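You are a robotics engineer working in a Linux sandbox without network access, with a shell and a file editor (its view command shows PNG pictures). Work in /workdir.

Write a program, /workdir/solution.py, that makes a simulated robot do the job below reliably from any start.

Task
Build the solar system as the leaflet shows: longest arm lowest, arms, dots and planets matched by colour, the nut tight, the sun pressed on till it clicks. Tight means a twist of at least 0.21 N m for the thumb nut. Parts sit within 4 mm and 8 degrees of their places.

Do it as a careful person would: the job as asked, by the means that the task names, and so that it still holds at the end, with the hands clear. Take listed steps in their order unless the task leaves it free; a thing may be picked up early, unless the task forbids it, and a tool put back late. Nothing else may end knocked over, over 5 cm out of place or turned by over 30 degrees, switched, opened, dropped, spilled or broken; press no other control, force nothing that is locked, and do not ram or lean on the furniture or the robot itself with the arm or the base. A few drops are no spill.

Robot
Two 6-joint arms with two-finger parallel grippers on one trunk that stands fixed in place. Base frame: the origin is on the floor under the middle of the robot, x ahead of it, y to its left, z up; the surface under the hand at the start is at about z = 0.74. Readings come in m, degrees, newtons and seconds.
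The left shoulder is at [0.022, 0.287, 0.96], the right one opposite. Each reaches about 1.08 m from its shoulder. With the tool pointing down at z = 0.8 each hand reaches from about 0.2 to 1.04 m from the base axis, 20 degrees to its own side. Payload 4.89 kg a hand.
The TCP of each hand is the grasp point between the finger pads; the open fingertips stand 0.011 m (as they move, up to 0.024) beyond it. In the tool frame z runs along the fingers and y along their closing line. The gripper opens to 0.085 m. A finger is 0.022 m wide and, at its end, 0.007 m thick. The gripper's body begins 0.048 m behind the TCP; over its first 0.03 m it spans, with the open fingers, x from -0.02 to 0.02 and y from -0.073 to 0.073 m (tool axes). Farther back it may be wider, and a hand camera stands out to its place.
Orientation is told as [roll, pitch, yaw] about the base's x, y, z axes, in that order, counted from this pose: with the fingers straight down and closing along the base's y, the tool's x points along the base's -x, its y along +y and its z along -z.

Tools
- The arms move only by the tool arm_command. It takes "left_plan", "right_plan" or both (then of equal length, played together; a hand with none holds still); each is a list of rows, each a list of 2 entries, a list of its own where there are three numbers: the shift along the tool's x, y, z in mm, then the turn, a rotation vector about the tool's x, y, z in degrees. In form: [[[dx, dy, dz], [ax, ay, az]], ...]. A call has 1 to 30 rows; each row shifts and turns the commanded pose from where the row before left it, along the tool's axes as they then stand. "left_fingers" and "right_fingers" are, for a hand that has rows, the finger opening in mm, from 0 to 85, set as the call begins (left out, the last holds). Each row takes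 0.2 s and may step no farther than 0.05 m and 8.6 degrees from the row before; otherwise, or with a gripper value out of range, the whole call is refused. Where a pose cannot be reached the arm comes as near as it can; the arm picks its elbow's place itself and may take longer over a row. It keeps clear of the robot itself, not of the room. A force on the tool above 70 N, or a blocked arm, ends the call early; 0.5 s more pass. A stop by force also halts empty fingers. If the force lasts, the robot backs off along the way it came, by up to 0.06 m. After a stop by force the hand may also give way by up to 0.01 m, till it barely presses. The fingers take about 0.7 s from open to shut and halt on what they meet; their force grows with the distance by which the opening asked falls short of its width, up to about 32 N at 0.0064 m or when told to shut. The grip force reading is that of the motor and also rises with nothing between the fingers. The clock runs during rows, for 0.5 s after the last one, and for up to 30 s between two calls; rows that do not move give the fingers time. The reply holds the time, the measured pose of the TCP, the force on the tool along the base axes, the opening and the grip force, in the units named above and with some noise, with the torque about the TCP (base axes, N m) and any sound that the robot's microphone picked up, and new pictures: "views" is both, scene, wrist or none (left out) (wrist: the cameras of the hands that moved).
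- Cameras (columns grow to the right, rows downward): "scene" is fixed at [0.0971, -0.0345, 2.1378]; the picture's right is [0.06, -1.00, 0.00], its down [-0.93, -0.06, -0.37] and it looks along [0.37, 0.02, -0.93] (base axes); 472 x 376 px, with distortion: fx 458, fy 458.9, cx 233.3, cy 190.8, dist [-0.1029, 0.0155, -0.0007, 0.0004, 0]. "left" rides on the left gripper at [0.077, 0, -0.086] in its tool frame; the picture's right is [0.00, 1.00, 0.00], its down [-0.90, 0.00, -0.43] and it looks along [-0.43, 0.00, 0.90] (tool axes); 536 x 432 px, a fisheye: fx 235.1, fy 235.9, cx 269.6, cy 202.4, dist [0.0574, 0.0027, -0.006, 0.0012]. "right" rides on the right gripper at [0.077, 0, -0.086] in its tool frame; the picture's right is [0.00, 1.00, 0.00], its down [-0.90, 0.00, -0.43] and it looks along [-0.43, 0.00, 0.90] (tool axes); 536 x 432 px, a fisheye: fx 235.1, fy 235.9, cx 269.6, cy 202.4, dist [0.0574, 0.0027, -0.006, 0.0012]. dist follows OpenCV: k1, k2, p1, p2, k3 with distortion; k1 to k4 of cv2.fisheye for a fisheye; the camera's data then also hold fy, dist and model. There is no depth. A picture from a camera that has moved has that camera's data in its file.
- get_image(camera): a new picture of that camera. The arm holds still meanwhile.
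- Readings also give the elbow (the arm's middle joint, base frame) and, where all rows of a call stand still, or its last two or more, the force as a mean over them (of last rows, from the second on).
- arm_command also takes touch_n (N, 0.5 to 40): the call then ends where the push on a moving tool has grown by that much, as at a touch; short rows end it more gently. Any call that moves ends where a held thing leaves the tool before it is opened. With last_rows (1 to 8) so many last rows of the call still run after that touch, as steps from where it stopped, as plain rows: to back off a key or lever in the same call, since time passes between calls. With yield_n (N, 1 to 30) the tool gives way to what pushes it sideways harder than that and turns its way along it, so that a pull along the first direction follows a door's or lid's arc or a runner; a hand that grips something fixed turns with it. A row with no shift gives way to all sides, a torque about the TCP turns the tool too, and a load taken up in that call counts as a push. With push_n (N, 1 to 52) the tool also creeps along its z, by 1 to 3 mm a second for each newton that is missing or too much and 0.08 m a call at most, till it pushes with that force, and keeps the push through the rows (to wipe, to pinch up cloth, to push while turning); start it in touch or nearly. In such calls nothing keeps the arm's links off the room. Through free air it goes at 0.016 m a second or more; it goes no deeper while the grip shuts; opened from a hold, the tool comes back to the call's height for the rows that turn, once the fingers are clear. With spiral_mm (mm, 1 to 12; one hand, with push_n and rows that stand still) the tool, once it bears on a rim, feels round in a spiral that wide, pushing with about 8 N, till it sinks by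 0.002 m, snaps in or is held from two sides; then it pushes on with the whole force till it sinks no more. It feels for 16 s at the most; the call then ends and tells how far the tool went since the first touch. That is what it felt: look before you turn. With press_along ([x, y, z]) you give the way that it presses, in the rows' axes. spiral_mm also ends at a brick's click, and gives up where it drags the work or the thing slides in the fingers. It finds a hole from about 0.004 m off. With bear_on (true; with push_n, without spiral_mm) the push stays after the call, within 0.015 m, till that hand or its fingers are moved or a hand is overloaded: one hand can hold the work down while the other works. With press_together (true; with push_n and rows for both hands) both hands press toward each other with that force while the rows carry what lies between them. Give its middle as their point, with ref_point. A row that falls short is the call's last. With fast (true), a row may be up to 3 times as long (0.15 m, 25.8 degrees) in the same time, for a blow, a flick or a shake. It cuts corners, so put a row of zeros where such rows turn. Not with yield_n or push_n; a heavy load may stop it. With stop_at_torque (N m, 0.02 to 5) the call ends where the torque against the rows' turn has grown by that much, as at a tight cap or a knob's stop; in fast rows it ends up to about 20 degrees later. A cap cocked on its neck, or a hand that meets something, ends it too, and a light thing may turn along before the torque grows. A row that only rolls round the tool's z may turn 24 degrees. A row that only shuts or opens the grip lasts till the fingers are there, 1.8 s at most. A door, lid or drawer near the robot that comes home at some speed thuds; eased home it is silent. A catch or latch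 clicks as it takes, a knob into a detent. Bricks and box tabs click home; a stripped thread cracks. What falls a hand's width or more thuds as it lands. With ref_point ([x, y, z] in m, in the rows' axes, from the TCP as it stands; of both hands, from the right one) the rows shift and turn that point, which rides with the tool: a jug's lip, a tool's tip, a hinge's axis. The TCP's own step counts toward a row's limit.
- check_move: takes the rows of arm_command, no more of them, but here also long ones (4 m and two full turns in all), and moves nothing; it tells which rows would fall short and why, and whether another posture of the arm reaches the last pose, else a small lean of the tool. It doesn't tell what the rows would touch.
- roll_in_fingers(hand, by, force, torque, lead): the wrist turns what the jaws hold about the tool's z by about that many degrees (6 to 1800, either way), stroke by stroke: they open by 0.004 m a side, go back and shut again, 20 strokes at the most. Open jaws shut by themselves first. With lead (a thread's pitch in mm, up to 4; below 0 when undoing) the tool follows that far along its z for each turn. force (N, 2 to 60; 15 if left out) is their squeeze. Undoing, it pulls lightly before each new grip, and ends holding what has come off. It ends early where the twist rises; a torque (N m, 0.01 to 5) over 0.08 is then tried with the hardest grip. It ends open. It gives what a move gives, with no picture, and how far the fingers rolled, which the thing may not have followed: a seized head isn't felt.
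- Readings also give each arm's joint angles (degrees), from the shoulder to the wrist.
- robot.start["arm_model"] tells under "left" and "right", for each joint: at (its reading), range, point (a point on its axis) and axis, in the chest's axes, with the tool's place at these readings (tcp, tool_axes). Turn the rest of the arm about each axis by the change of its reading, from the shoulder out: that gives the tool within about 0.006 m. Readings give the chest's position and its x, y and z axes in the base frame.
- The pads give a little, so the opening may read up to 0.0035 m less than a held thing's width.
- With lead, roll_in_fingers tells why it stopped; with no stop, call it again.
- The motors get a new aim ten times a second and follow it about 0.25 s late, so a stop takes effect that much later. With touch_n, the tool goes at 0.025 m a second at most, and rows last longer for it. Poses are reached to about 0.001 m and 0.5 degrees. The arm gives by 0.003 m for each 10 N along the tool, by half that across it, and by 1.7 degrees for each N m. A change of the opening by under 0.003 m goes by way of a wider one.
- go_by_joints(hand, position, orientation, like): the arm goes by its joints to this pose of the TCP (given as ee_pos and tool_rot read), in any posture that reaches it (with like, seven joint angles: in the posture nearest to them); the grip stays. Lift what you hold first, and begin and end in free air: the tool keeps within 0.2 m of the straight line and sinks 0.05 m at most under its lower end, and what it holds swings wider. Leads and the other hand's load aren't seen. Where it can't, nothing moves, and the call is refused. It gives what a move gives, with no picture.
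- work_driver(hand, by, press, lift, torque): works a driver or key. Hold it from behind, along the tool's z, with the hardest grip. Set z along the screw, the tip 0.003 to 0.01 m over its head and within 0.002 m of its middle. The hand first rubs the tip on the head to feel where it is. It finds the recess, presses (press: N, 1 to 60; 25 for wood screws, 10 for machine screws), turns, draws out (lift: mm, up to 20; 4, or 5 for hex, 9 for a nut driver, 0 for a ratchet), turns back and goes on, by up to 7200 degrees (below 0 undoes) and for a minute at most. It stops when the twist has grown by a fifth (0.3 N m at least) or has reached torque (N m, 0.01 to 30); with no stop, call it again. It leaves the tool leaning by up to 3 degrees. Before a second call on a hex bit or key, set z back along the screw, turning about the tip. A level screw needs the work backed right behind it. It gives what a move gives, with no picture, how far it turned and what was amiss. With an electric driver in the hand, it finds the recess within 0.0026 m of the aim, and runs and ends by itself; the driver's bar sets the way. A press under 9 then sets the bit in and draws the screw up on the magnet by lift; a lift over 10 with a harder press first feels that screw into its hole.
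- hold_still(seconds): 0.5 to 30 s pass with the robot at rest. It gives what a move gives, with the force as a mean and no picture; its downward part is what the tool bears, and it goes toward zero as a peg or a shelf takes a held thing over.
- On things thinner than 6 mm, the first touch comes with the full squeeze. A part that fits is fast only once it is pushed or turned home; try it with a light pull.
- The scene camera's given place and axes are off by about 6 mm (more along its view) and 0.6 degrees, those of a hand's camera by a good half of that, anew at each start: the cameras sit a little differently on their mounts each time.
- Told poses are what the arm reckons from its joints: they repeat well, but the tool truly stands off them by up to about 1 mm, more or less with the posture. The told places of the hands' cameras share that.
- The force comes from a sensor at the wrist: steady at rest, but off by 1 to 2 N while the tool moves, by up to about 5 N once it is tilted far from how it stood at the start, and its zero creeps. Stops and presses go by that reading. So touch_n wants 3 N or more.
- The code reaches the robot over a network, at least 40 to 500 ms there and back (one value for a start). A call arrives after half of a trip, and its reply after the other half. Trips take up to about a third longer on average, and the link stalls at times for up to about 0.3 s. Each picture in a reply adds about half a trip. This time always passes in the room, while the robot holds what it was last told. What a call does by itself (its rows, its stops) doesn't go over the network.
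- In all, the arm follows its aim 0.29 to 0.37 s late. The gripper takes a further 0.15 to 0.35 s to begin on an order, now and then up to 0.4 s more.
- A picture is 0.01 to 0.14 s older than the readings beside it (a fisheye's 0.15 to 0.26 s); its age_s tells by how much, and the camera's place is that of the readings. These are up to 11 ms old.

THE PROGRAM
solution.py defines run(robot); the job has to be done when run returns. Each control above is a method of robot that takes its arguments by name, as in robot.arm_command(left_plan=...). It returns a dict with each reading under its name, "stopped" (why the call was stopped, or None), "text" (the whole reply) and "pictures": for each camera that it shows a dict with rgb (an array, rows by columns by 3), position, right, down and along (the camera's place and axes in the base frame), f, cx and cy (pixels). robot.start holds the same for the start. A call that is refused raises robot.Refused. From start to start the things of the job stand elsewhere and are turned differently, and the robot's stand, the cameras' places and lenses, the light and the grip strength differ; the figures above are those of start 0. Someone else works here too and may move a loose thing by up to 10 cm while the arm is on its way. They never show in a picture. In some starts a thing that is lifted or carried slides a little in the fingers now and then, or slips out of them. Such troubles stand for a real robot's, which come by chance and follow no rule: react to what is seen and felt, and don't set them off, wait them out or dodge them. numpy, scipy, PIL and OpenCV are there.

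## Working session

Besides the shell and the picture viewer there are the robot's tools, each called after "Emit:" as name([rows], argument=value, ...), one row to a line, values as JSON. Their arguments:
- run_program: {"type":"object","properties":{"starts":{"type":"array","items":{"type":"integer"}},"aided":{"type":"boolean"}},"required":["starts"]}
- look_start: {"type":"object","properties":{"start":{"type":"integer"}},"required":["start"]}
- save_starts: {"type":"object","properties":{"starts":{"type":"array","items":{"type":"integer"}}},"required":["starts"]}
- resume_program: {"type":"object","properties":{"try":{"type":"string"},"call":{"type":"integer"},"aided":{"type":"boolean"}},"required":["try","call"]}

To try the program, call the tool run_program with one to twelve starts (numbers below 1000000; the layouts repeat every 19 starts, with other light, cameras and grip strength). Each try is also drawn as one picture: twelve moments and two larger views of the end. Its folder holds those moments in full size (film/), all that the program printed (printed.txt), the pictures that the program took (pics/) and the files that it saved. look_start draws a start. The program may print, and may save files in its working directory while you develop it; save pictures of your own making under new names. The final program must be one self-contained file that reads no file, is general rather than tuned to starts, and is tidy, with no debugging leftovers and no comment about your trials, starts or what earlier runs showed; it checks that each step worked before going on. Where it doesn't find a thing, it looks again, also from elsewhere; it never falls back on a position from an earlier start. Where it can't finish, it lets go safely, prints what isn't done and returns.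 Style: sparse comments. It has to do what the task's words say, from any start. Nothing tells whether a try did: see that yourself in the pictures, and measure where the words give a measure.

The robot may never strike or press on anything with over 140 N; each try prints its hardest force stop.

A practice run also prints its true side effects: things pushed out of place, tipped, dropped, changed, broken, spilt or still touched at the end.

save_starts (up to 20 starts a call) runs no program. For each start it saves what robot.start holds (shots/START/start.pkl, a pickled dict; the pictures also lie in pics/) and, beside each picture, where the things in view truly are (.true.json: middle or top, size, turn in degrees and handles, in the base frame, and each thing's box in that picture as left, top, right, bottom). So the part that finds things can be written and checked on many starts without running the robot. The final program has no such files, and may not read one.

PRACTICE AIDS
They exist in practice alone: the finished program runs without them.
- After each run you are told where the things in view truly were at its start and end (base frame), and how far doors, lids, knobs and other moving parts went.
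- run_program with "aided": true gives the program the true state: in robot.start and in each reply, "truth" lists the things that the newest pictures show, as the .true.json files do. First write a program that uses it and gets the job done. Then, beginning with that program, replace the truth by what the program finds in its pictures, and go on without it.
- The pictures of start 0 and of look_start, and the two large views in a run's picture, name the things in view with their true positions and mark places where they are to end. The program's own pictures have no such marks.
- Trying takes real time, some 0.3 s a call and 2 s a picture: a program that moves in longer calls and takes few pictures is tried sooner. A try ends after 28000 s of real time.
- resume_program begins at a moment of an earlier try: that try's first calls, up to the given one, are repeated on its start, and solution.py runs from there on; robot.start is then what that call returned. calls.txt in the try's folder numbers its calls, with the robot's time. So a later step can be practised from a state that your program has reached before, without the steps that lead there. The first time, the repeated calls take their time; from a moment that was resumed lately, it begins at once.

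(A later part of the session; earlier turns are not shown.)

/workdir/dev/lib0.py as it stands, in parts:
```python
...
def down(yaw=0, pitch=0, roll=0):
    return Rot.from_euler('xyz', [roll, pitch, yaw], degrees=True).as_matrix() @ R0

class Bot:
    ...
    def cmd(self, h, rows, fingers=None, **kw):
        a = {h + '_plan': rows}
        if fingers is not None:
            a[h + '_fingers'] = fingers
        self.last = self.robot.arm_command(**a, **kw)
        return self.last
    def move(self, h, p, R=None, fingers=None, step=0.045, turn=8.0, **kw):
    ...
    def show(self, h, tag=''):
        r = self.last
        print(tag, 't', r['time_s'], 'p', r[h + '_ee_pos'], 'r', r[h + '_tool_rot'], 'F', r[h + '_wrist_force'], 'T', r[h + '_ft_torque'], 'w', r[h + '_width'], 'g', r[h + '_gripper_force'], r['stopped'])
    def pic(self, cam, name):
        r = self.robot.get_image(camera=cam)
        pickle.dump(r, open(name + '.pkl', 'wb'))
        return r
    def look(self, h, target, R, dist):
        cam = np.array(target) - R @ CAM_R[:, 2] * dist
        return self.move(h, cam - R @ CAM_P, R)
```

Emit:
run_program(starts=[0], aided=true)

```text
start 0: the program ran to its end; ended at 16 s after 17 calls; force stops 0; side effects: none; picture: runs/003_start0/film.png
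truly, at the start (base frame, m): solar system base middle [0.715, 0.05, 0.818], turned -90.0 degrees; purple planet arm middle [0.704, 0.406, 0.806], turned 75.0 degrees; model neptune middle [0.674, -0.083, 0.755], turned -90.0 degrees; teal planet arm middle [0.551, 0.179, 0.8], turned -101.0 degrees; model uranus middle [0.526, 0.035, 0.755], turned -155.0 degrees; yellow planet arm middle [0.866, 0.326, 0.794], turned -24.0 degrees; model saturn middle [0.775, -0.171, 0.768], turned -72.0 degrees; planet ring middle [0.691, -0.361, 0.757], turned -54.0 degrees; orange planet arm middle [0.555, 0.361, 0.788], turned 101.0 degrees; model jupiter middle [0.798, -0.074, 0.761], turned 98.0 degrees; red planet arm middle [0.75, 0.2, 0.782], turned -141.0 degrees; model mars middle [0.704, -0.149, 0.75], turned -49.0 degrees; blue planet arm middle [0.552, -0.264, 0.776], turned -77.0 degrees; model earth middle [0.672, -0.459, 0.752], turned 130.0 degrees; white planet arm middle [0.643, -0.278, 0.77], turned 173.0 degrees; model venus middle [0.497, -0.354, 0.752], turned -34.0 degrees
truly, at the end (base frame, m): solar system base middle [0.715, 0.05, 0.818], turned -90.0 degrees; purple planet arm middle [0.704, 0.406, 0.806], turned 75.0 degrees; model neptune middle [0.674, -0.083, 0.755], turned -90.0 degrees; teal planet arm middle [0.551, 0.179, 0.8], turned -101.0 degrees; model uranus middle [0.526, 0.035, 0.755], turned -155.0 degrees; yellow planet arm middle [0.866, 0.326, 0.794], turned -24.0 degrees; model saturn middle [0.775, -0.171, 0.768], turned -72.0 degrees; planet ring middle [0.691, -0.361, 0.757], turned -54.0 degrees; orange planet arm middle [0.555, 0.361, 0.788], turned 101.0 degrees; model jupiter middle [0.798, -0.074, 0.761], turned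 98.0 degrees; red planet arm middle [0.75, 0.2, 0.782], turned -141.0 degrees; model mars middle [0.704, -0.149, 0.75], turned -49.0 degrees; blue planet arm middle [0.552, -0.264, 0.776], turned -77.0 degrees; model earth middle [0.672, -0.459, 0.752], turned 130.0 degrees; white planet arm middle [0.643, -0.278, 0.77], turned 173.0 degrees; model venus middle [0.497, -0.354, 0.752], turned -34.0 degrees
['solar system base', 'purple planet arm', 'model neptune', 'teal planet arm', 'model uranus', 'yellow planet arm', 'model saturn', 'planet ring', 'orange planet arm', 'model jupiter', 'red planet arm', 'model mars', 'blue planet arm', 'model earth', 'white planet arm', 'model venus']
 t 5.2 p [0.9718, -0.2088, 1.0119] r [0.2, -13.6, -0.1] F [-1.0, 0.0, -0.1] T [-0.03, -0.16, 0.02] w 0.0853 g 0.0 None
 t 7.0 p [0.9576, -0.1999, 0.9216] r [0.0, -15.0, 0.0] F [-0.5, 0.3, 0.2] T [-0.06, -0.08, 0.0] w 0.0853 g 0.1 None
 t 8.9 p [0.9815, -0.159, 0.9587] r [-0.1, -15.2, 0.0] F [-1.0, 0.1, -0.4] T [-0.05, -0.18, 0.0] w 0.0853 g 0.0 None
 t 10.4 p [0.9574, -0.0999, 0.9215] r [0.0, -15.1, -0.1] F [-0.6, 0.0, 0.0] T [-0.03, -0.11, 0.02] w 0.0853 g 0.0 None
 t 11.8 p [0.9637, -0.0871, 0.9333] r [0.1, -15.3, -0.1] F [-1.4, 0.6, -0.3] T [-0.1, -0.24, -0.01] w 0.0853 g 0.1 None
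 t 13.2 p [0.9609, -0.0777, 0.9312] r [0.1, -15.4, 0.0] F [-0.7, -0.4, -0.1] T [0.02, -0.11, 0.03] w 0.0853 g 0.1 None
 t 14.5 p [0.961, -0.0756, 0.9317] r [0.2, -15.6, 0.0] F [-1.0, 0.1, -0.1] T [-0.05, -0.16, 0.01] w 0.0853 g 0.2 None
 t 15.9 p [0.9581, -0.0656, 0.931] r [0.2, -16.0, 0.0] F [-0.5, 0.2, -0.5] T [-0.04, -0.12, 0.01] w 0.0853 g 0.0 None
taken
['solar system base', 'purple planet arm', 'model neptune', 'teal planet arm', 'model uranus', 'yellow planet arm', 'model saturn', 'planet ring', 'orange planet arm', 'model jupiter', 'red planet arm', 'model mars', 'blue planet arm', 'model earth', 'white planet arm', 'model venus']
```

```bash
cd /workdir && ls runs/003_start0 runs/003_start0/*/ && cat runs/003_start0/calls.txt | cut -c1-200 | head; python3 - <<'E'
import pickle,cv2,numpy as np
ims=[pickle.load(open(f'runs/003_start0/leaf{k}.pkl','rb'))['pictures']['right']['rgb'][::-1,::-1,::-1] for k in (0,1,3,7)]
im=np.vstack([np.hstack(ims[:2]),np.hstack(ims[2:])])
cv2.imwrite('tmp/a.png',cv2.resize(im,None,fx=1.5,fy=1.5,interpolation=cv2.INTER_CUBIC))
E
```

```text
runs/003_start0:
calls.txt
film
film.png
leaf0.pkl
leaf1.pkl
leaf2.pkl
leaf3.pkl
leaf4.pkl
leaf5.pkl
leaf6.pkl
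leaf7.pkl
pics
printed.txt
solution.py

runs/003_start0/film/:
00_0s.png
01_0s.png
02_5s.png
03_5s.png
04_5s.png
05_10s.png
06_10s.png
07_16s.png
08_16s.png
09_16s.png
10_16s.png
11_16s.png

runs/003_start0/pics/:
000_left.json
000_left.png
000_right.json
000_right.png
000_scene.json
000_scene.png
004_right.json
004_right.png
006_right.json
006_right.png
008_right.json
008_right.png
011_right.json
011_right.png
013_right.json
013_right.png
015_right.json
015_right.png
017_right.json
017_right.png
020_right.json
020_right.png
1 2.4 s arm_command
2 5.2 s arm_command
3 5.5 s get_image
4 7.0 s arm_command
5 7.3 s get_image
6 8.9 s arm_command
7 9.1 s get_image
8 10.4 s arm_command
9 10.7 s get_image
10 11.8 s arm_command
```

View /workdir/tmp/a.png

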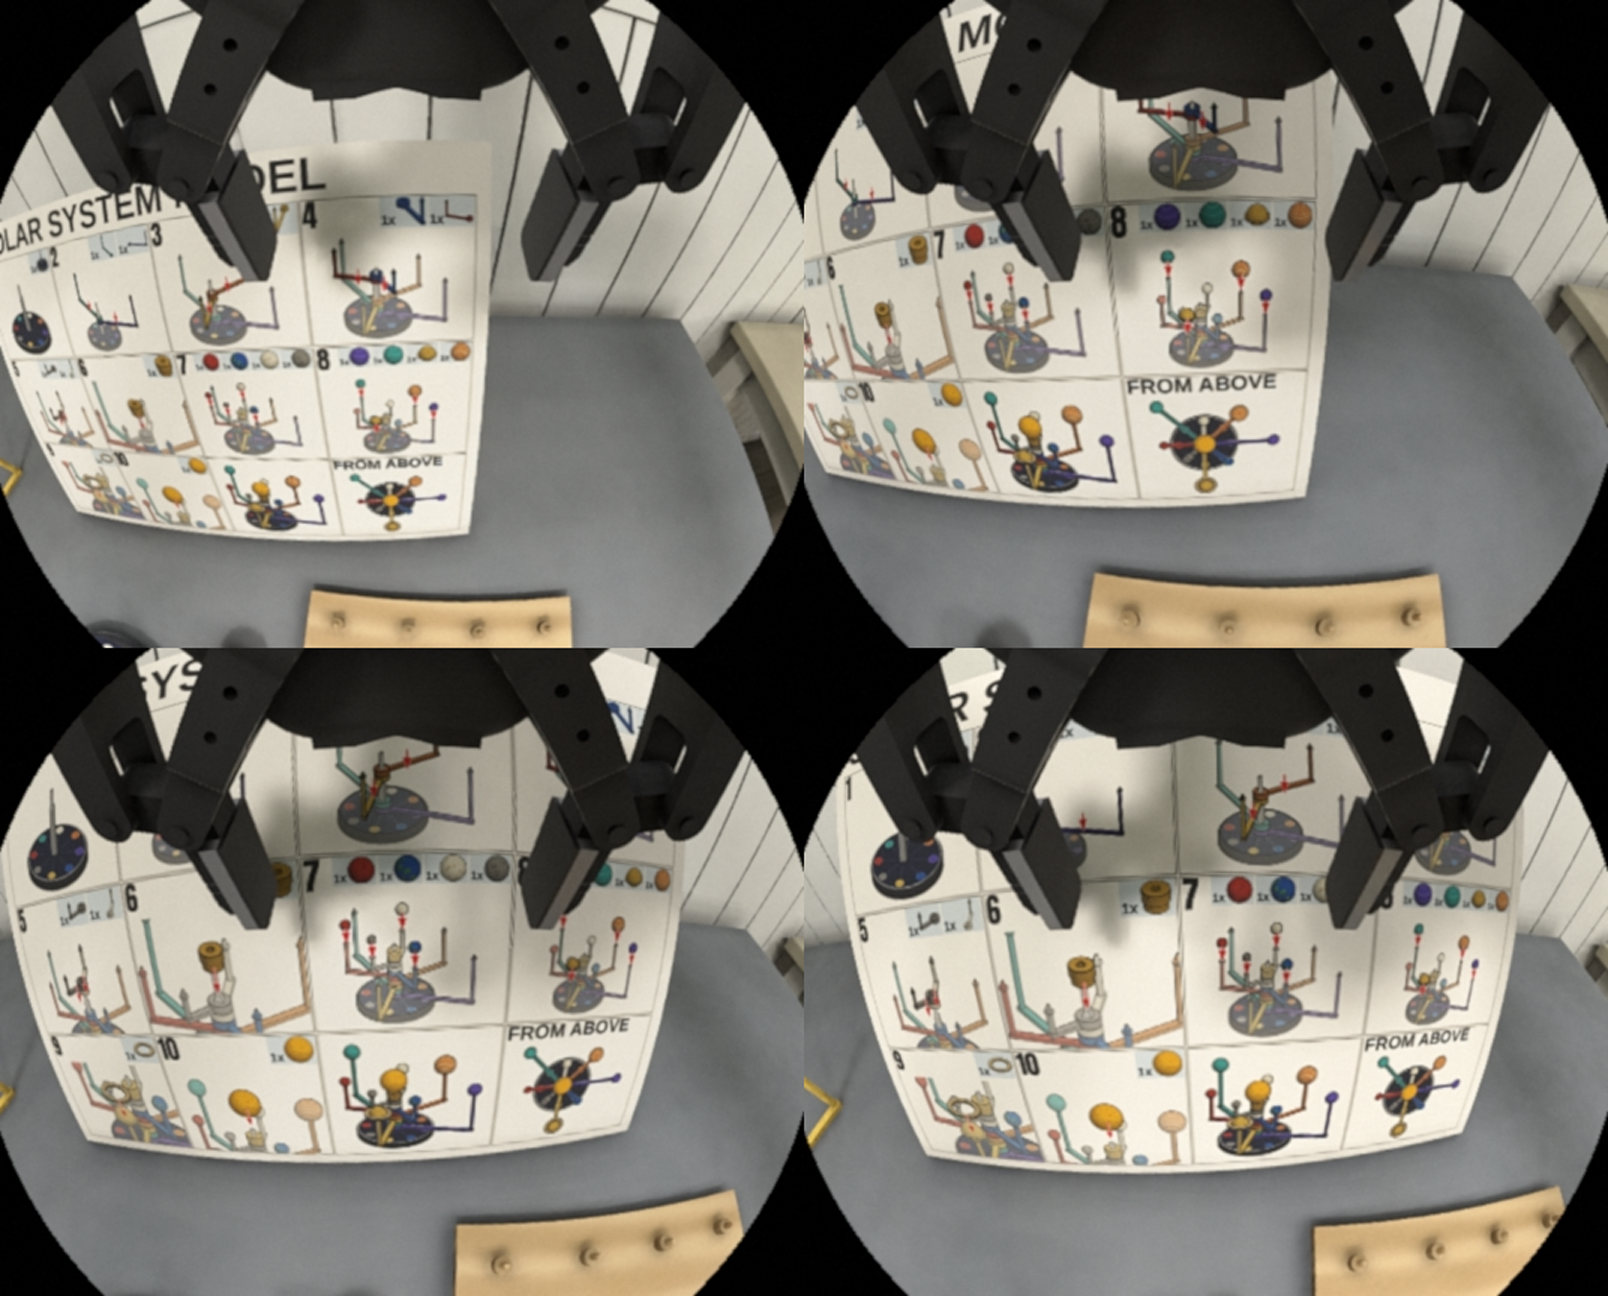

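View /workdir/runs/003_start0/film.png

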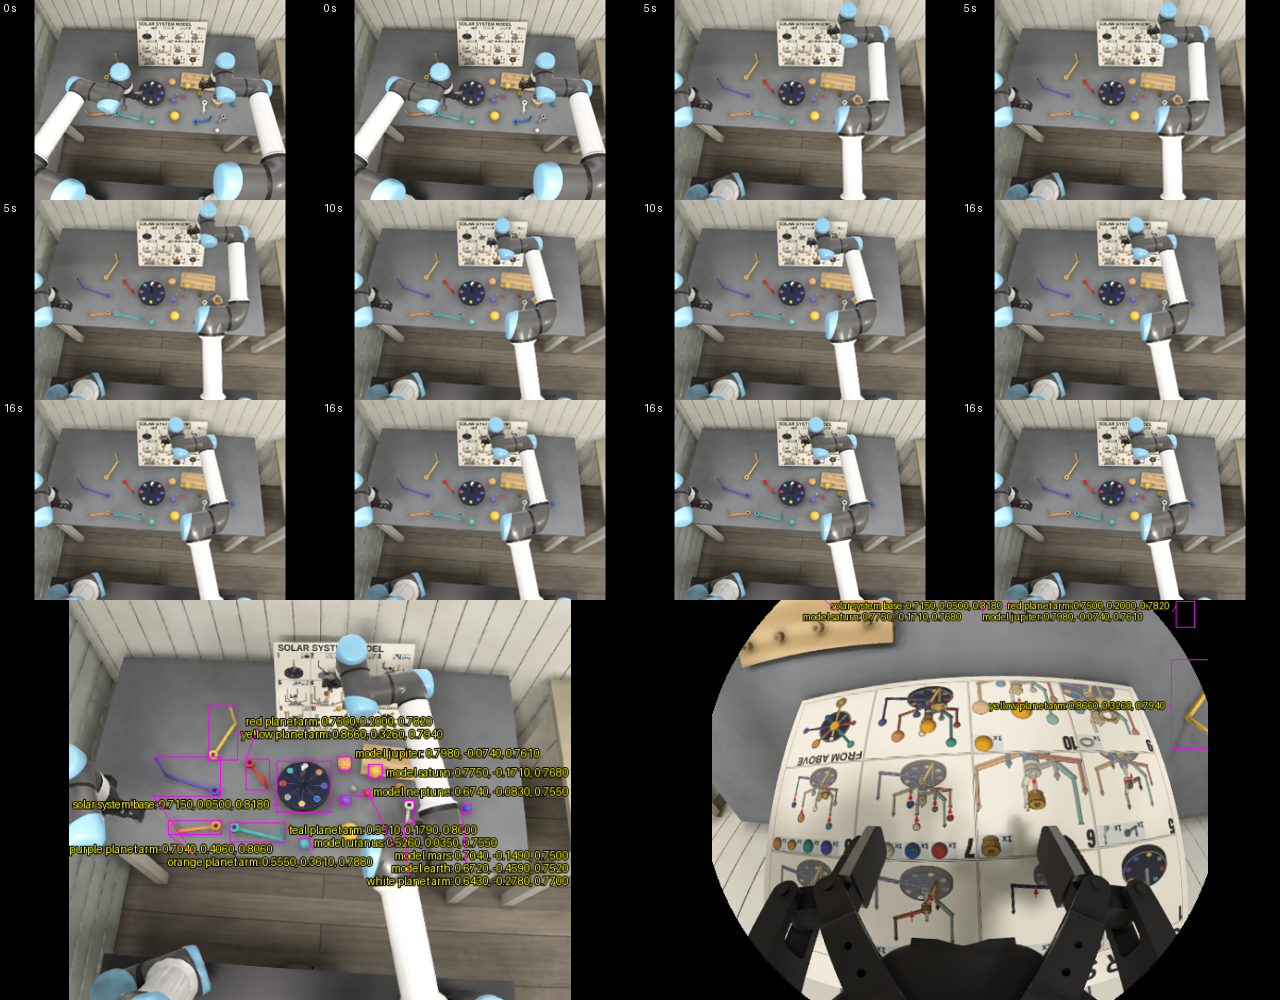

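```bash
cd /workdir && cat dev/lib0.py > solution.py; cat >> solution.py <<'E'

def run(robot):
    b = Bot(robot)
    def view(h,name,t,R,d):
        b.look(h,t,R,d); b.show(h,name); b.pic(h,name)
    b.move('left',[0.5,0.4,1.05],down())
    h='right'
    view(h,'base_top',[0.715,0.05,0.76],down(0,25),0.26)
    view(h,'post_a',[0.715,0.05,0.85],down(0,0),0.20)
    b.move(h,[0.66,0.05,0.96],down(0,-30))
    b.move(h,[0.69,0.05,0.92],down(0,-45)); b.show(h); b.pic(h,'post_b')
    b.move(h,[0.745,0.05,0.92],down(0,-45)); b.show(h); b.pic(h,'post_c')
    b.move(h,[0.70,0.05,0.92],down(0,-45))
    b.move(h,[0.70,0.05,0.86],down(0,-45)); b.show(h); b.pic(h,'post_d')
    b.move(h,[0.68,0.05,0.96],down(0,-45))
    b.move(h,[0.66,-0.2,0.96],down(0,0))
    b.move(h,[0.75,-0.255,0.83],down(0,0)); b.pic(h,'nut_a')
    b.move(h,[0.75,-0.255,0.79],down(0,0)); b.pic(h,'nut_b')
    b.move(h,[0.75,-0.255,0.85],down(0,0))
    b.move(h,[0.72,-0.36,0.85],down(0,0))
    b.move(h,[0.72,-0.36,0.79],down(0,0)); b.pic(h,'ring_a')
    b.move(h,[0.72,-0.36,0.81],down(0,-25)); b.pic(h,'ring_b')
    b.move(h,[0.72,-0.36,0.86],down(0,0))
    b.move(h,[0.62,-0.39,0.82],down(0,0)); b.pic(h,'grey_a')
    b.move(h,[0.60,-0.27,0.84],down(0,0)); b.pic(h,'blue_a')
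    b.move(h,[0.58,-0.27,0.84],down(0,-45)); b.pic(h,'blue_b')
    b.move(h,[0.58,-0.10,0.83],down(0,-45)); b.pic(h,'sun_b')
    b.move(h,[0.58,-0.10,0.90],down(0,0))
    b.move(h,[0.76,-0.12,0.86],down(0,0))
    b.move(h,[0.77,-0.12,0.82],down(0,-20)); b.pic(h,'planets')
    b.move(h,[0.77,-0.12,0.95],down(0,0))
    b.move(h,[0.6,-0.4,1.0],down(0,0))
    h='left'
    b.move(h,[0.7,0.40,0.92],down(0,-45)); b.pic(h,'purple_b')
    b.move(h,[0.8,0.2,1.0],down(0,-30))
    b.move(h,[0.96,0.09,0.86],down(0,-25)); b.show(h); b.pic(h,'leafA')
    b.move(h,[0.96,0.0,0.86],down(0,-25)); b.show(h); b.pic(h,'leafB')
E
```

```text
(no output)
```

Emit:
run_program(starts=[0], aided=true)

```text
start 0: the program ran to its end; ended at 57 s after 47 calls; force stops 0; side effects: none; picture: runs/004_start0/film.png
truly, at the start (base frame, m): solar system base middle [0.715, 0.05, 0.818], turned -90.0 degrees; purple planet arm middle [0.704, 0.406, 0.806], turned 75.0 degrees; model neptune middle [0.674, -0.083, 0.755], turned -90.0 degrees; teal planet arm middle [0.551, 0.179, 0.8], turned -101.0 degrees; model uranus middle [0.526, 0.035, 0.755], turned -155.0 degrees; yellow planet arm middle [0.866, 0.326, 0.794], turned -24.0 degrees; model saturn middle [0.775, -0.171, 0.768], turned -72.0 degrees; planet ring middle [0.691, -0.361, 0.757], turned -54.0 degrees; orange planet arm middle [0.555, 0.361, 0.788], turned 101.0 degrees; model jupiter middle [0.798, -0.074, 0.761], turned 98.0 degrees; red planet arm middle [0.75, 0.2, 0.782], turned -141.0 degrees; model mars middle [0.704, -0.149, 0.75], turned -49.0 degrees; blue planet arm middle [0.552, -0.264, 0.776], turned -77.0 degrees; model earth middle [0.672, -0.459, 0.752], turned 130.0 degrees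; white planet arm middle [0.643, -0.278, 0.77], turned 173.0 degrees; model venus middle [0.497, -0.354, 0.752], turned -34.0 degrees
truly, at the end (base frame, m): solar system base middle [0.715, 0.05, 0.818], turned -90.0 degrees; purple planet arm middle [0.704, 0.406, 0.806], turned 75.0 degrees; model neptune middle [0.674, -0.083, 0.755], turned -90.0 degrees; teal planet arm middle [0.551, 0.179, 0.8], turned -101.0 degrees; model uranus middle [0.526, 0.035, 0.755], turned -155.0 degrees; yellow planet arm middle [0.866, 0.326, 0.794], turned -24.0 degrees; model saturn middle [0.775, -0.171, 0.768], turned -72.0 degrees; planet ring middle [0.691, -0.361, 0.757], turned -54.0 degrees; orange planet arm middle [0.555, 0.361, 0.788], turned 101.0 degrees; model jupiter middle [0.798, -0.074, 0.761], turned 98.0 degrees; red planet arm middle [0.75, 0.2, 0.782], turned -141.0 degrees; model mars middle [0.704, -0.149, 0.75], turned -49.0 degrees; blue planet arm middle [0.552, -0.264, 0.776], turned -77.0 degrees; model earth middle [0.672, -0.459, 0.752], turned 130.0 degrees; white planet arm middle [0.643, -0.278, 0.77], turned 173.0 degrees; model venus middle [0.497, -0.354, 0.752], turned -34.0 degrees
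base_top t 4.6 p [0.7367, 0.0265, 0.9167] r [-0.1, 22.7, 0.2] F [0.5, -1.3, 1.2] T [0.2, 0.03, -0.11] w 0.0853 g 0.0 None
post_a t 6.6 p [0.7059, 0.0499, 0.9449] r [0.3, 0.4, -0.2] F [-0.4, -0.1, 0.0] T [0.02, -0.07, 0.0] w 0.0853 g 0.1 None
 t 9.8 p [0.6902, 0.0504, 0.9205] r [-0.1, -44.8, 0.0] F [-2.7, 1.1, -0.5] T [-0.18, -0.36, -0.07] w 0.0853 g 0.1 None
 t 11.4 p [0.7456, 0.0498, 0.9199] r [0.3, -45.1, 0.0] F [-3.1, 1.4, -1.3] T [-0.2, -0.46, -0.11] w 0.0853 g 0.1 None
 t 14.4 p [0.6997, 0.0504, 0.8601] r [-0.1, -45.2, 0.1] F [-2.6, 1.3, -0.8] T [-0.19, -0.37, -0.09] w 0.0853 g 0.1 None
 t 54.7 p [0.9595, 0.0899, 0.8605] r [0.0, -25.0, 0.1] F [-1.0, 0.1, 0.0] T [0.03, -0.09, -0.04] w 0.0853 g 0.0 None
 t 56.2 p [0.9602, 0.0005, 0.8602] r [0.0, -25.0, 0.1] F [-0.4, 0.3, 0.0] T [-0.04, -0.03, -0.08] w 0.0853 g 0.0 None
```

```bash
cd /workdir && cat > dev/mont.py <<'E'
import sys,pickle,cv2,numpy as np
# mont.py dir scale cols crop(x0,y0,x1,y1 | -) names...
d,sc,cols,crop=sys.argv[1],float(sys.argv[2]),int(sys.argv[3]),sys.argv[4]
ims=[]
for n in sys.argv[5:]:
    c=crop
    if '@' in n: n,c=n.split('@')
    if n.endswith('.png'): im=cv2.imread(f'{d}/{n}')
    else: im=list(pickle.load(open(f'{d}/{n}.pkl','rb'))['pictures'].values())[0]['rgb'][...,::-1]
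    if im.shape[1]==536: im=im[::-1,::-1]
    if c!='-':
        x0,y0,x1,y1=map(int,c.split(',')); im=im[y0:y1,x0:x1]
    im=cv2.resize(np.ascontiguousarray(im),None,fx=sc,fy=sc,interpolation=cv2.INTER_CUBIC)
    cv2.putText(im,n,(5,15),0,0.5,(0,255,255),1); ims.append(im)
H=max(i.shape[0] for i in ims);W=max(i.shape[1] for i in ims)
ims=[np.pad(i,((0,H-i.shape[0]),(0,W-i.shape[1]),(0,0))) for i in ims]
while len(ims)%cols: ims.append(ims[0]*0)
cv2.imwrite('/workdir/tmp/a.png',np.vstack([np.hstack(ims[i:i+cols]) for i in range(0,len(ims),cols)]))
E
python3 dev/mont.py runs/004_start0 1.5 3 100,80,440,420 base_top post_a post_b post_c post_d purple_b; cp tmp/a.png tmp/b.png;  python3 dev/mont.py runs/004_start0 1.5 3 100,80,440,420 nut_b ring_a ring_b grey_a blue_b planets
```

```text
(no output)
```

View /workdir/tmp/b.png

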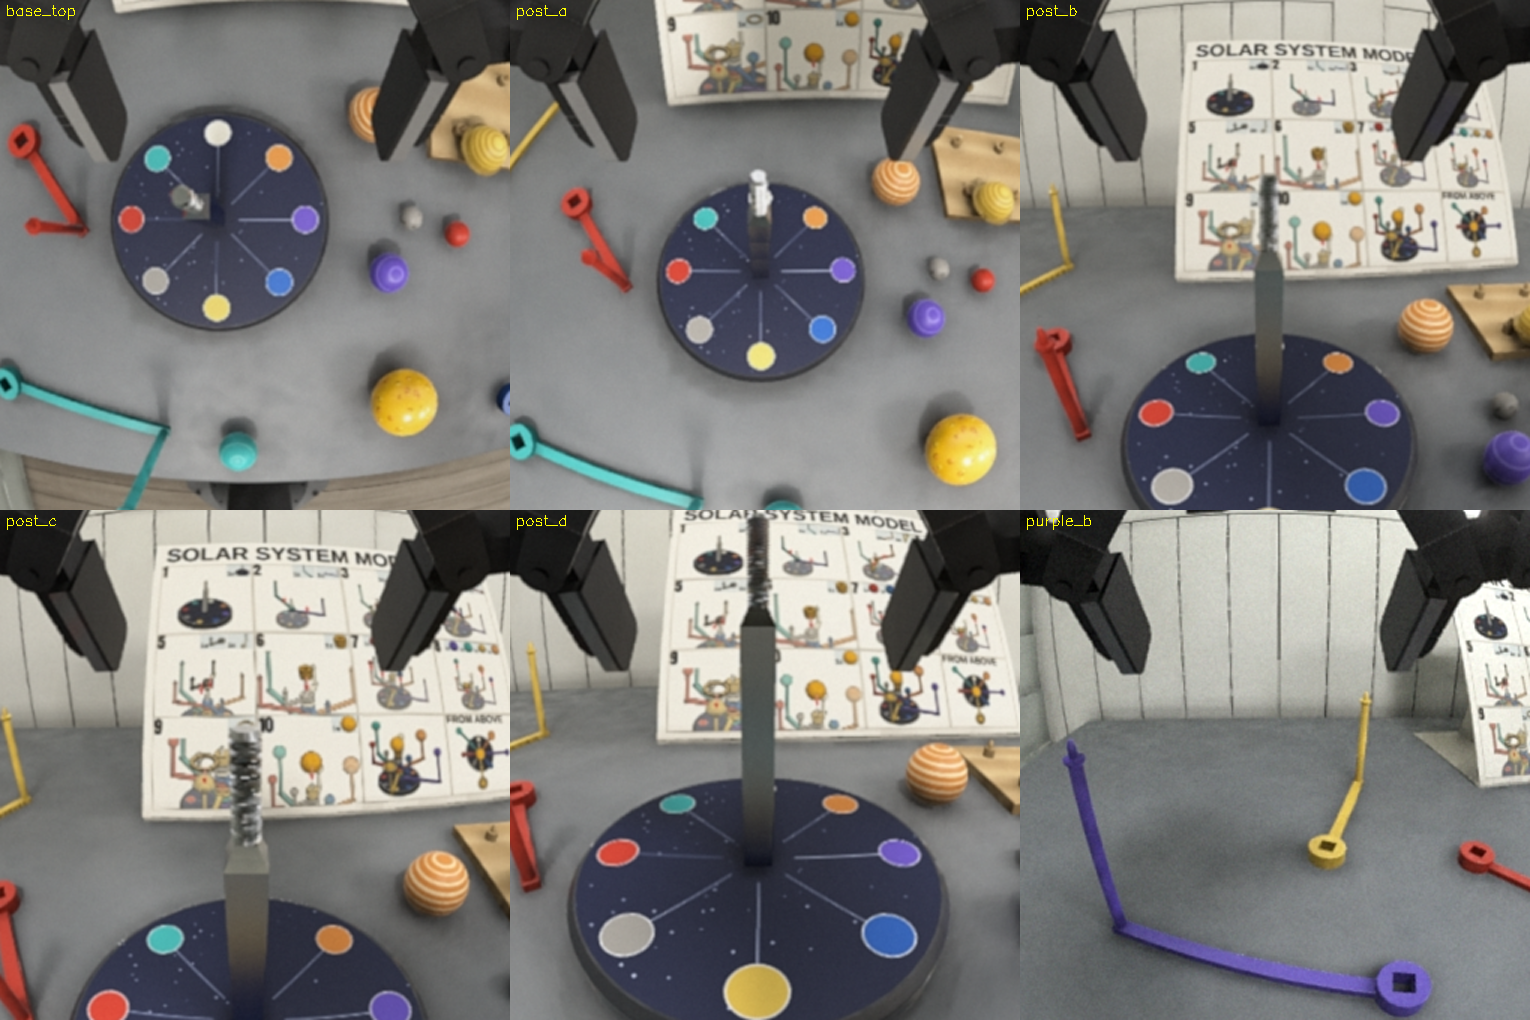

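View /workdir/tmp/a.png

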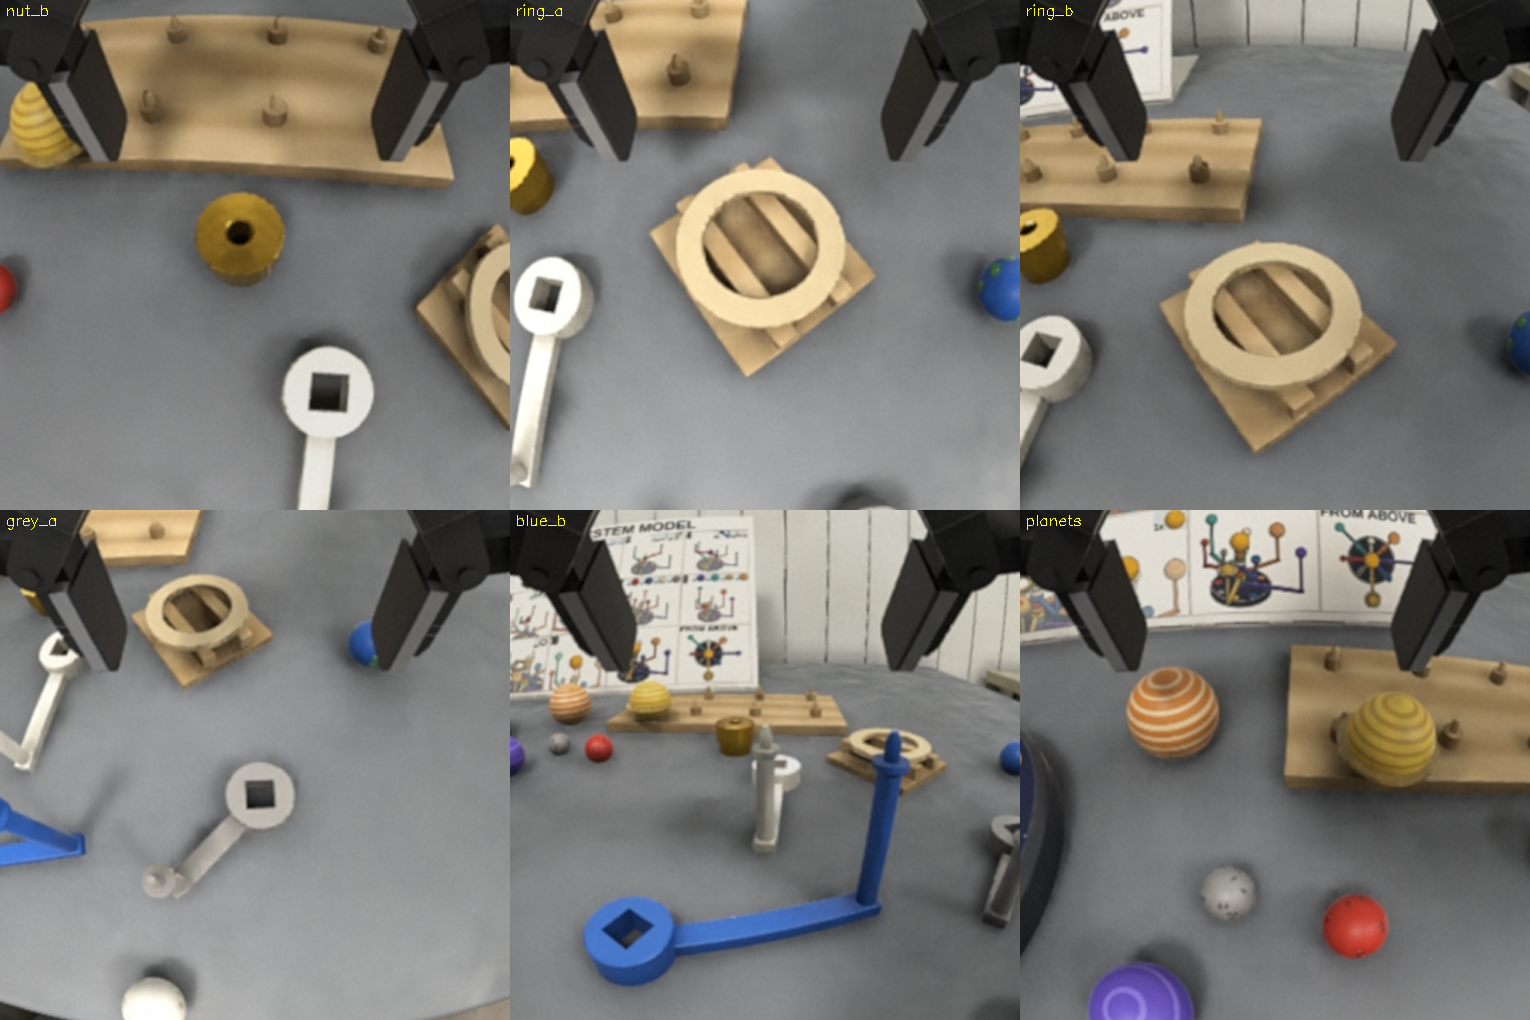

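```bash
cd /workdir && python3 dev/mont.py runs/004_start0 2.2 2 100,100,440,360 leafA leafB sun_b nut_a
```

```text
(no output)
```

View /workdir/tmp/a.png

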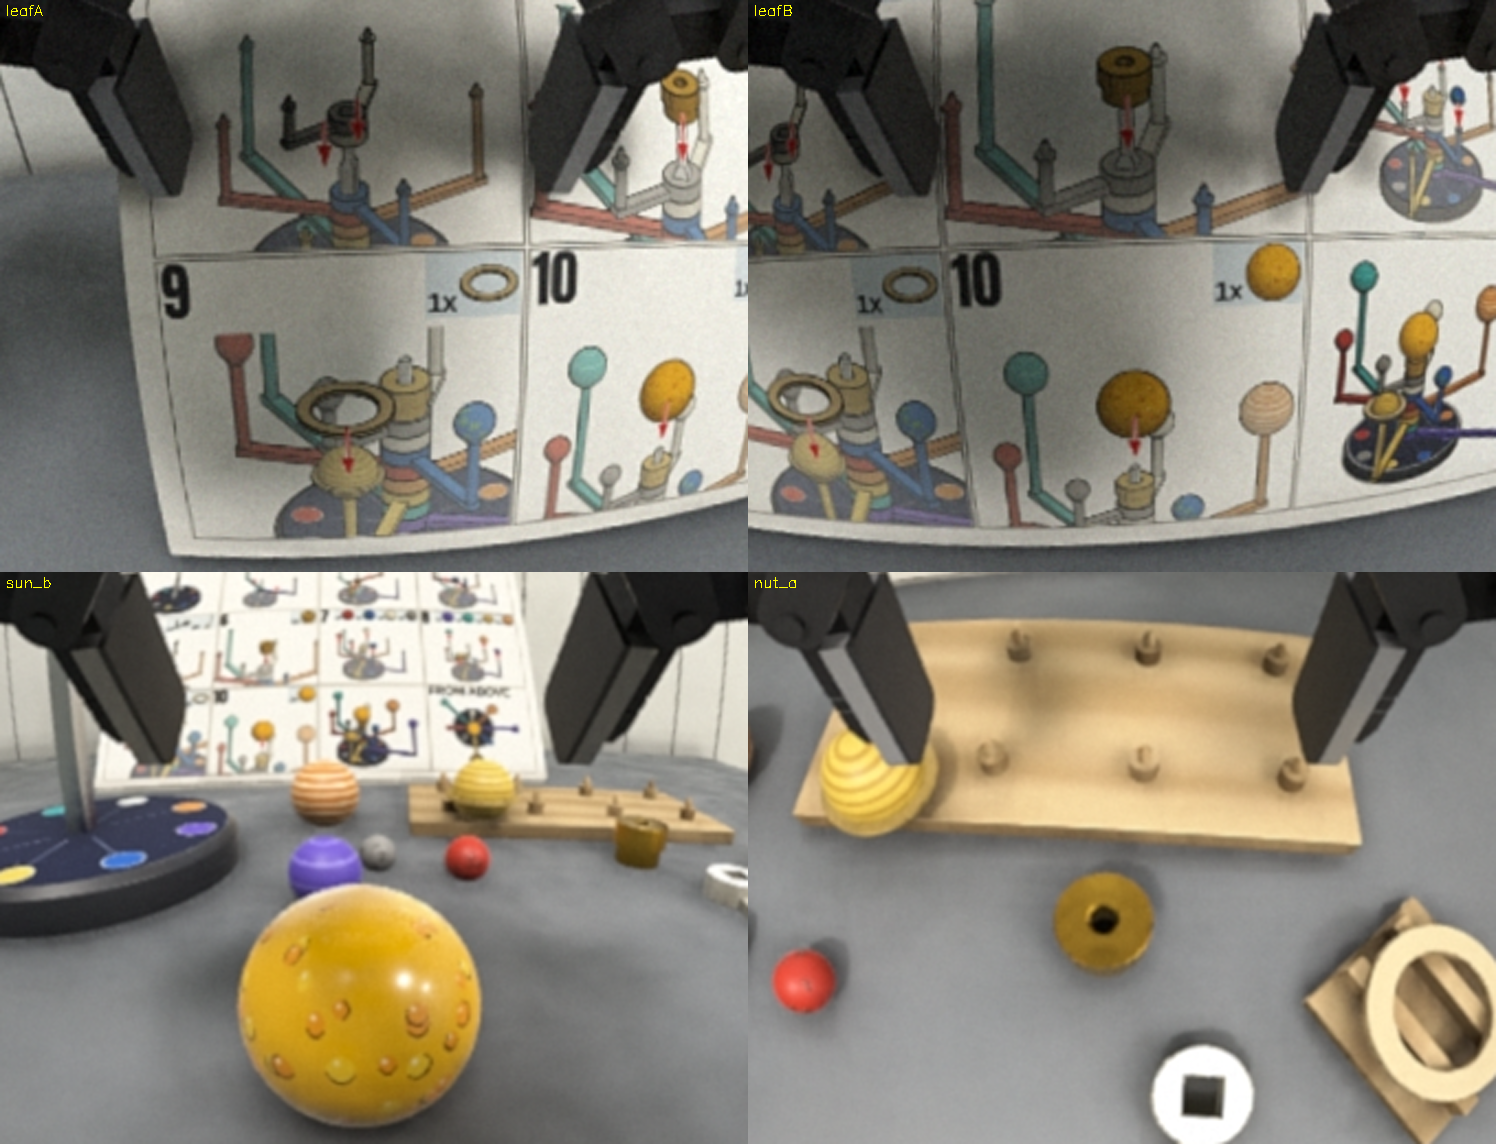

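```bash
cd /workdir
cat dev/lib0.py > solution.py; cat >> solution.py <<'E'

def run(robot):
    b = Bot(robot)
    t0=time.time()
    Z=[[0,0,0],[0,0,0]]
    h='right'
    b.move('left',[0.5,0.3,1.05],down())
    for p,R in (([0.6,-0.3,1.0],down()),([0.7,-0.2,0.95],down(40,20)),([0.7,-0.2,0.96],down(40,20))):
        b.move(h,p,R); b.show(h,'moved')
        for i in range(3):
            b.cmd(h,[Z]); b.show(h,'  zero')
        b.move(h,p,R); b.show(h,' again')
        b.cmd(h,[Z]); b.show(h,'  zero')
        b.move(h,p,R); b.show(h,' again')
        b.cmd(h,[Z]); b.show(h,'  zero')
    b.move(h,[0.68,-0.1,1.02],down())
    for i in range(6):
        b.cmd(h,[[[0.2,0,0],[0,0,0]],Z]); b.show(h,'  +0.2')
    for i in range(6):
        b.cmd(h,[[[-0.2,0,0],[0,0,0]],Z]); b.show(h,'  -0.2')
    print('real',time.time()-t0);t0=time.time()
    b.cmd(h,[Z]*30);b.cmd(h,[Z]*30)
    print('real 13s',time.time()-t0);t0=time.time()
    b.move(h,[0.68,-0.1,1.0],down(20))
    b.move('left',[0.62,0.065,1.1],down(-70,-58)); b.show('left')
    k=0
    for yaw in (20,110,-70,-140):
        for w in (85,40,0):
            b.move(h,[0.68,-0.1,1.0],down(yaw) if yaw!=-70 or w!=85 else down(0),fingers=w)
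            b.move(h,[0.68,-0.1,1.0],down(yaw),fingers=w)
            b.cmd(h,[Z]*5); b.show(h)
            b.pic('left','g%d_%d'%(k,w))
            if k==0: b.pic(h,'own%d'%w)
        k+=1
    print('real',time.time()-t0);t0=time.time()
    r=robot.check_move(right_plan=[[[0,0,-900],[0,0,0]]]); print(r)
    r=robot.hold_still(seconds=1); print(r)
    r=b.cmd(h,[Z]*3); print(r)
E
```

```text
(no output)
```

Emit:
run_program(starts=[0])

```text
start 0: the program ran to its end; ended at 131 s after 96 calls; force stops 0; side effects: none; picture: runs/005_start0/film.png
truly, at the start (base frame, m): solar system base middle [0.715, 0.05, 0.818], turned -90.0 degrees; purple planet arm middle [0.704, 0.406, 0.806], turned 75.0 degrees; model neptune middle [0.674, -0.083, 0.755], turned -90.0 degrees; teal planet arm middle [0.551, 0.179, 0.8], turned -101.0 degrees; model uranus middle [0.526, 0.035, 0.755], turned -155.0 degrees; yellow planet arm middle [0.866, 0.326, 0.794], turned -24.0 degrees; model saturn middle [0.775, -0.171, 0.768], turned -72.0 degrees; planet ring middle [0.691, -0.361, 0.757], turned -54.0 degrees; orange planet arm middle [0.555, 0.361, 0.788], turned 101.0 degrees; model jupiter middle [0.798, -0.074, 0.761], turned 98.0 degrees; red planet arm middle [0.75, 0.2, 0.782], turned -141.0 degrees; model mars middle [0.704, -0.149, 0.75], turned -49.0 degrees; blue planet arm middle [0.552, -0.264, 0.776], turned -77.0 degrees; model earth middle [0.672, -0.459, 0.752], turned 130.0 degrees; white planet arm middle [0.643, -0.278, 0.77], turned 173.0 degrees; model venus middle [0.497, -0.354, 0.752], turned -34.0 degrees
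truly, at the end (base frame, m): solar system base middle [0.715, 0.05, 0.818], turned -90.0 degrees; purple planet arm middle [0.704, 0.406, 0.806], turned 75.0 degrees; model neptune middle [0.674, -0.083, 0.755], turned -90.0 degrees; teal planet arm middle [0.551, 0.179, 0.8], turned -101.0 degrees; model uranus middle [0.526, 0.035, 0.755], turned -155.0 degrees; yellow planet arm middle [0.866, 0.326, 0.794], turned -24.0 degrees; model saturn middle [0.775, -0.171, 0.768], turned -72.0 degrees; planet ring middle [0.691, -0.361, 0.757], turned -54.0 degrees; orange planet arm middle [0.555, 0.361, 0.788], turned 101.0 degrees; model jupiter middle [0.798, -0.074, 0.761], turned 98.0 degrees; red planet arm middle [0.75, 0.2, 0.782], turned -141.0 degrees; model mars middle [0.704, -0.149, 0.75], turned -49.0 degrees; blue planet arm middle [0.552, -0.264, 0.776], turned -77.0 degrees; model earth middle [0.672, -0.459, 0.752], turned 130.0 degrees; white planet arm middle [0.643, -0.278, 0.77], turned 173.0 degrees; model venus middle [0.497, -0.354, 0.752], turned -34.0 degrees
'left_mean force': [0.58, 0.88, -0.88], 'left_ft_torque': [-0.18, -0.01, -0.18], 'left_width': 0.0853, 'left_gripper_force': 0.0, 'left_joint angles': [3.3, 10.6, 0.0, 110.7, 153.5, 38.7, -51.0], 'left_elbow': [0.137, 0.4091, 1.3781], 'right_ee_pos': [0.6803, -0.1, 1.0004], 'right_tool_rot': [0.0, 0.1, -139.9], 'right_wrist_force': [0.1, -0.7, 0.3], 'right_mean force': [-0.02, -0.32, 0.45], 'right_ft_torque': [0.11, 0.0, 0.01], 'right_width': 0.0, 'right_gripper_force': 23.2, 'right_joint angles': [16.2, 28.6, 0.0, 74.8, 103.5, 89.9, 156.1], 'right_elbow': [0.2532, -0.3571, 1.3329], 'chest position': [0.0001, 0.0, 0.96], 'chest axes': [[1.0, 0.0, 0.0], [0.0, 1.0, 0.0], [0.0, 0.0, 1.0]],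 'pictures': {}}
{'stopped': None, 'text': "time_s: 130.5\nleft_ee_pos: [0.619, 0.0646, 1.1001]\nleft_tool_rot: [0.0, -58.1, -70.2]\nleft_wrist_force: [0.9, 0.8, -0.7]\nleft_mean force: [0.61, 0.84, -0.78]\nleft_ft_torque: [-0.15, 0.04, -0.24]\nleft_width: 0.0853\nleft_gripper_force: 0.1\nleft_joint angles: [3.3, 10.6, 0.0, 110.7, 153.5, 38.7, -51.0]\nleft_elbow: [0.137, 0.4091, 1.3781]\nright_ee_pos: [0.6803, -0.1, 1.0004]\nright_tool_rot: [0.0, 0.1, -139.9]\nright_wrist_force: [0.2, -0.5, 0.4]\nright_mean force: [0.0, -0.44, 0.46]\nright_ft_torque: [0.08, 0.01, 0.01]\nright_width: 0.0\nright_gripper_force: 24.2\nright_joint angles: [16.2, 28.6, 0.0, 74.8, 103.5, 89.9, 156.1]\nright_elbow: [0.2532, -0.3571, 1.3329]\nright joints allow a turn about the tool's z of: [10.0, -330.0]\nchest position: [0.0001, 0.0, 0.96]\nchest axes: [[1.0, 0.0, 0.0], [0.0, 1.0, 0.0], [0.0, 0.0, 1.0]]", 'time_s': 130.5, 'left_ee_pos': [0.619, 0.0646, 1.1001], 'left_tool_rot': [0.0, -58.1, -70.2], 'left_wrist_force': [0.9, 0.8, -0.7], 'left_mean force': [0.61, 0.84, -0.78], 'left_ft_torque': [-0.15, 0.04, -0.24], 'left_width': 0.0853, 'left_gripper_force': 0.1, 'left_joint angles': [3.3, 10.6, 0.0, 110.7, 153.5, 38.7, -51.0], 'left_elbow': [0.137, 0.4091, 1.3781], 'right_ee_pos': [0.6803, -0.1, 1.0004], 'right_tool_rot': [0.0, 0.1, -139.9], 'right_wrist_force': [0.2, -0.5, 0.4], 'right_mean force': [0.0, -0.44, 0.46], 'right_ft_torque': [0.08, 0.01, 0.01], 'right_width': 0.0, 'right_gripper_force': 24.2, 'right_joint angles': [16.2, 28.6, 0.0, 74.8, 103.5, 89.9, 156.1], 'right_elbow': [0.2532, -0.3571, 1.3329], "right joints allow a turn about the tool's z of": [10.0, -330.0], 'chest position': [0.0001, 0.0, 0.96], 'chest axes': [[1.0, 0.0, 0.0], [0.0, 1.0, 0.0], [0.0, 0.0, 1.0]], 'pictures':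 {}}
```

```bash
cd /workdir; python3 dev/mont.py runs/005_start0 1.6 4 150,60,390,330 g0_85 g0_0 g1_85 g1_40 g1_0 g2_85 g2_40 g3_40 own85 own40 own0
```

```text
(no output)
```

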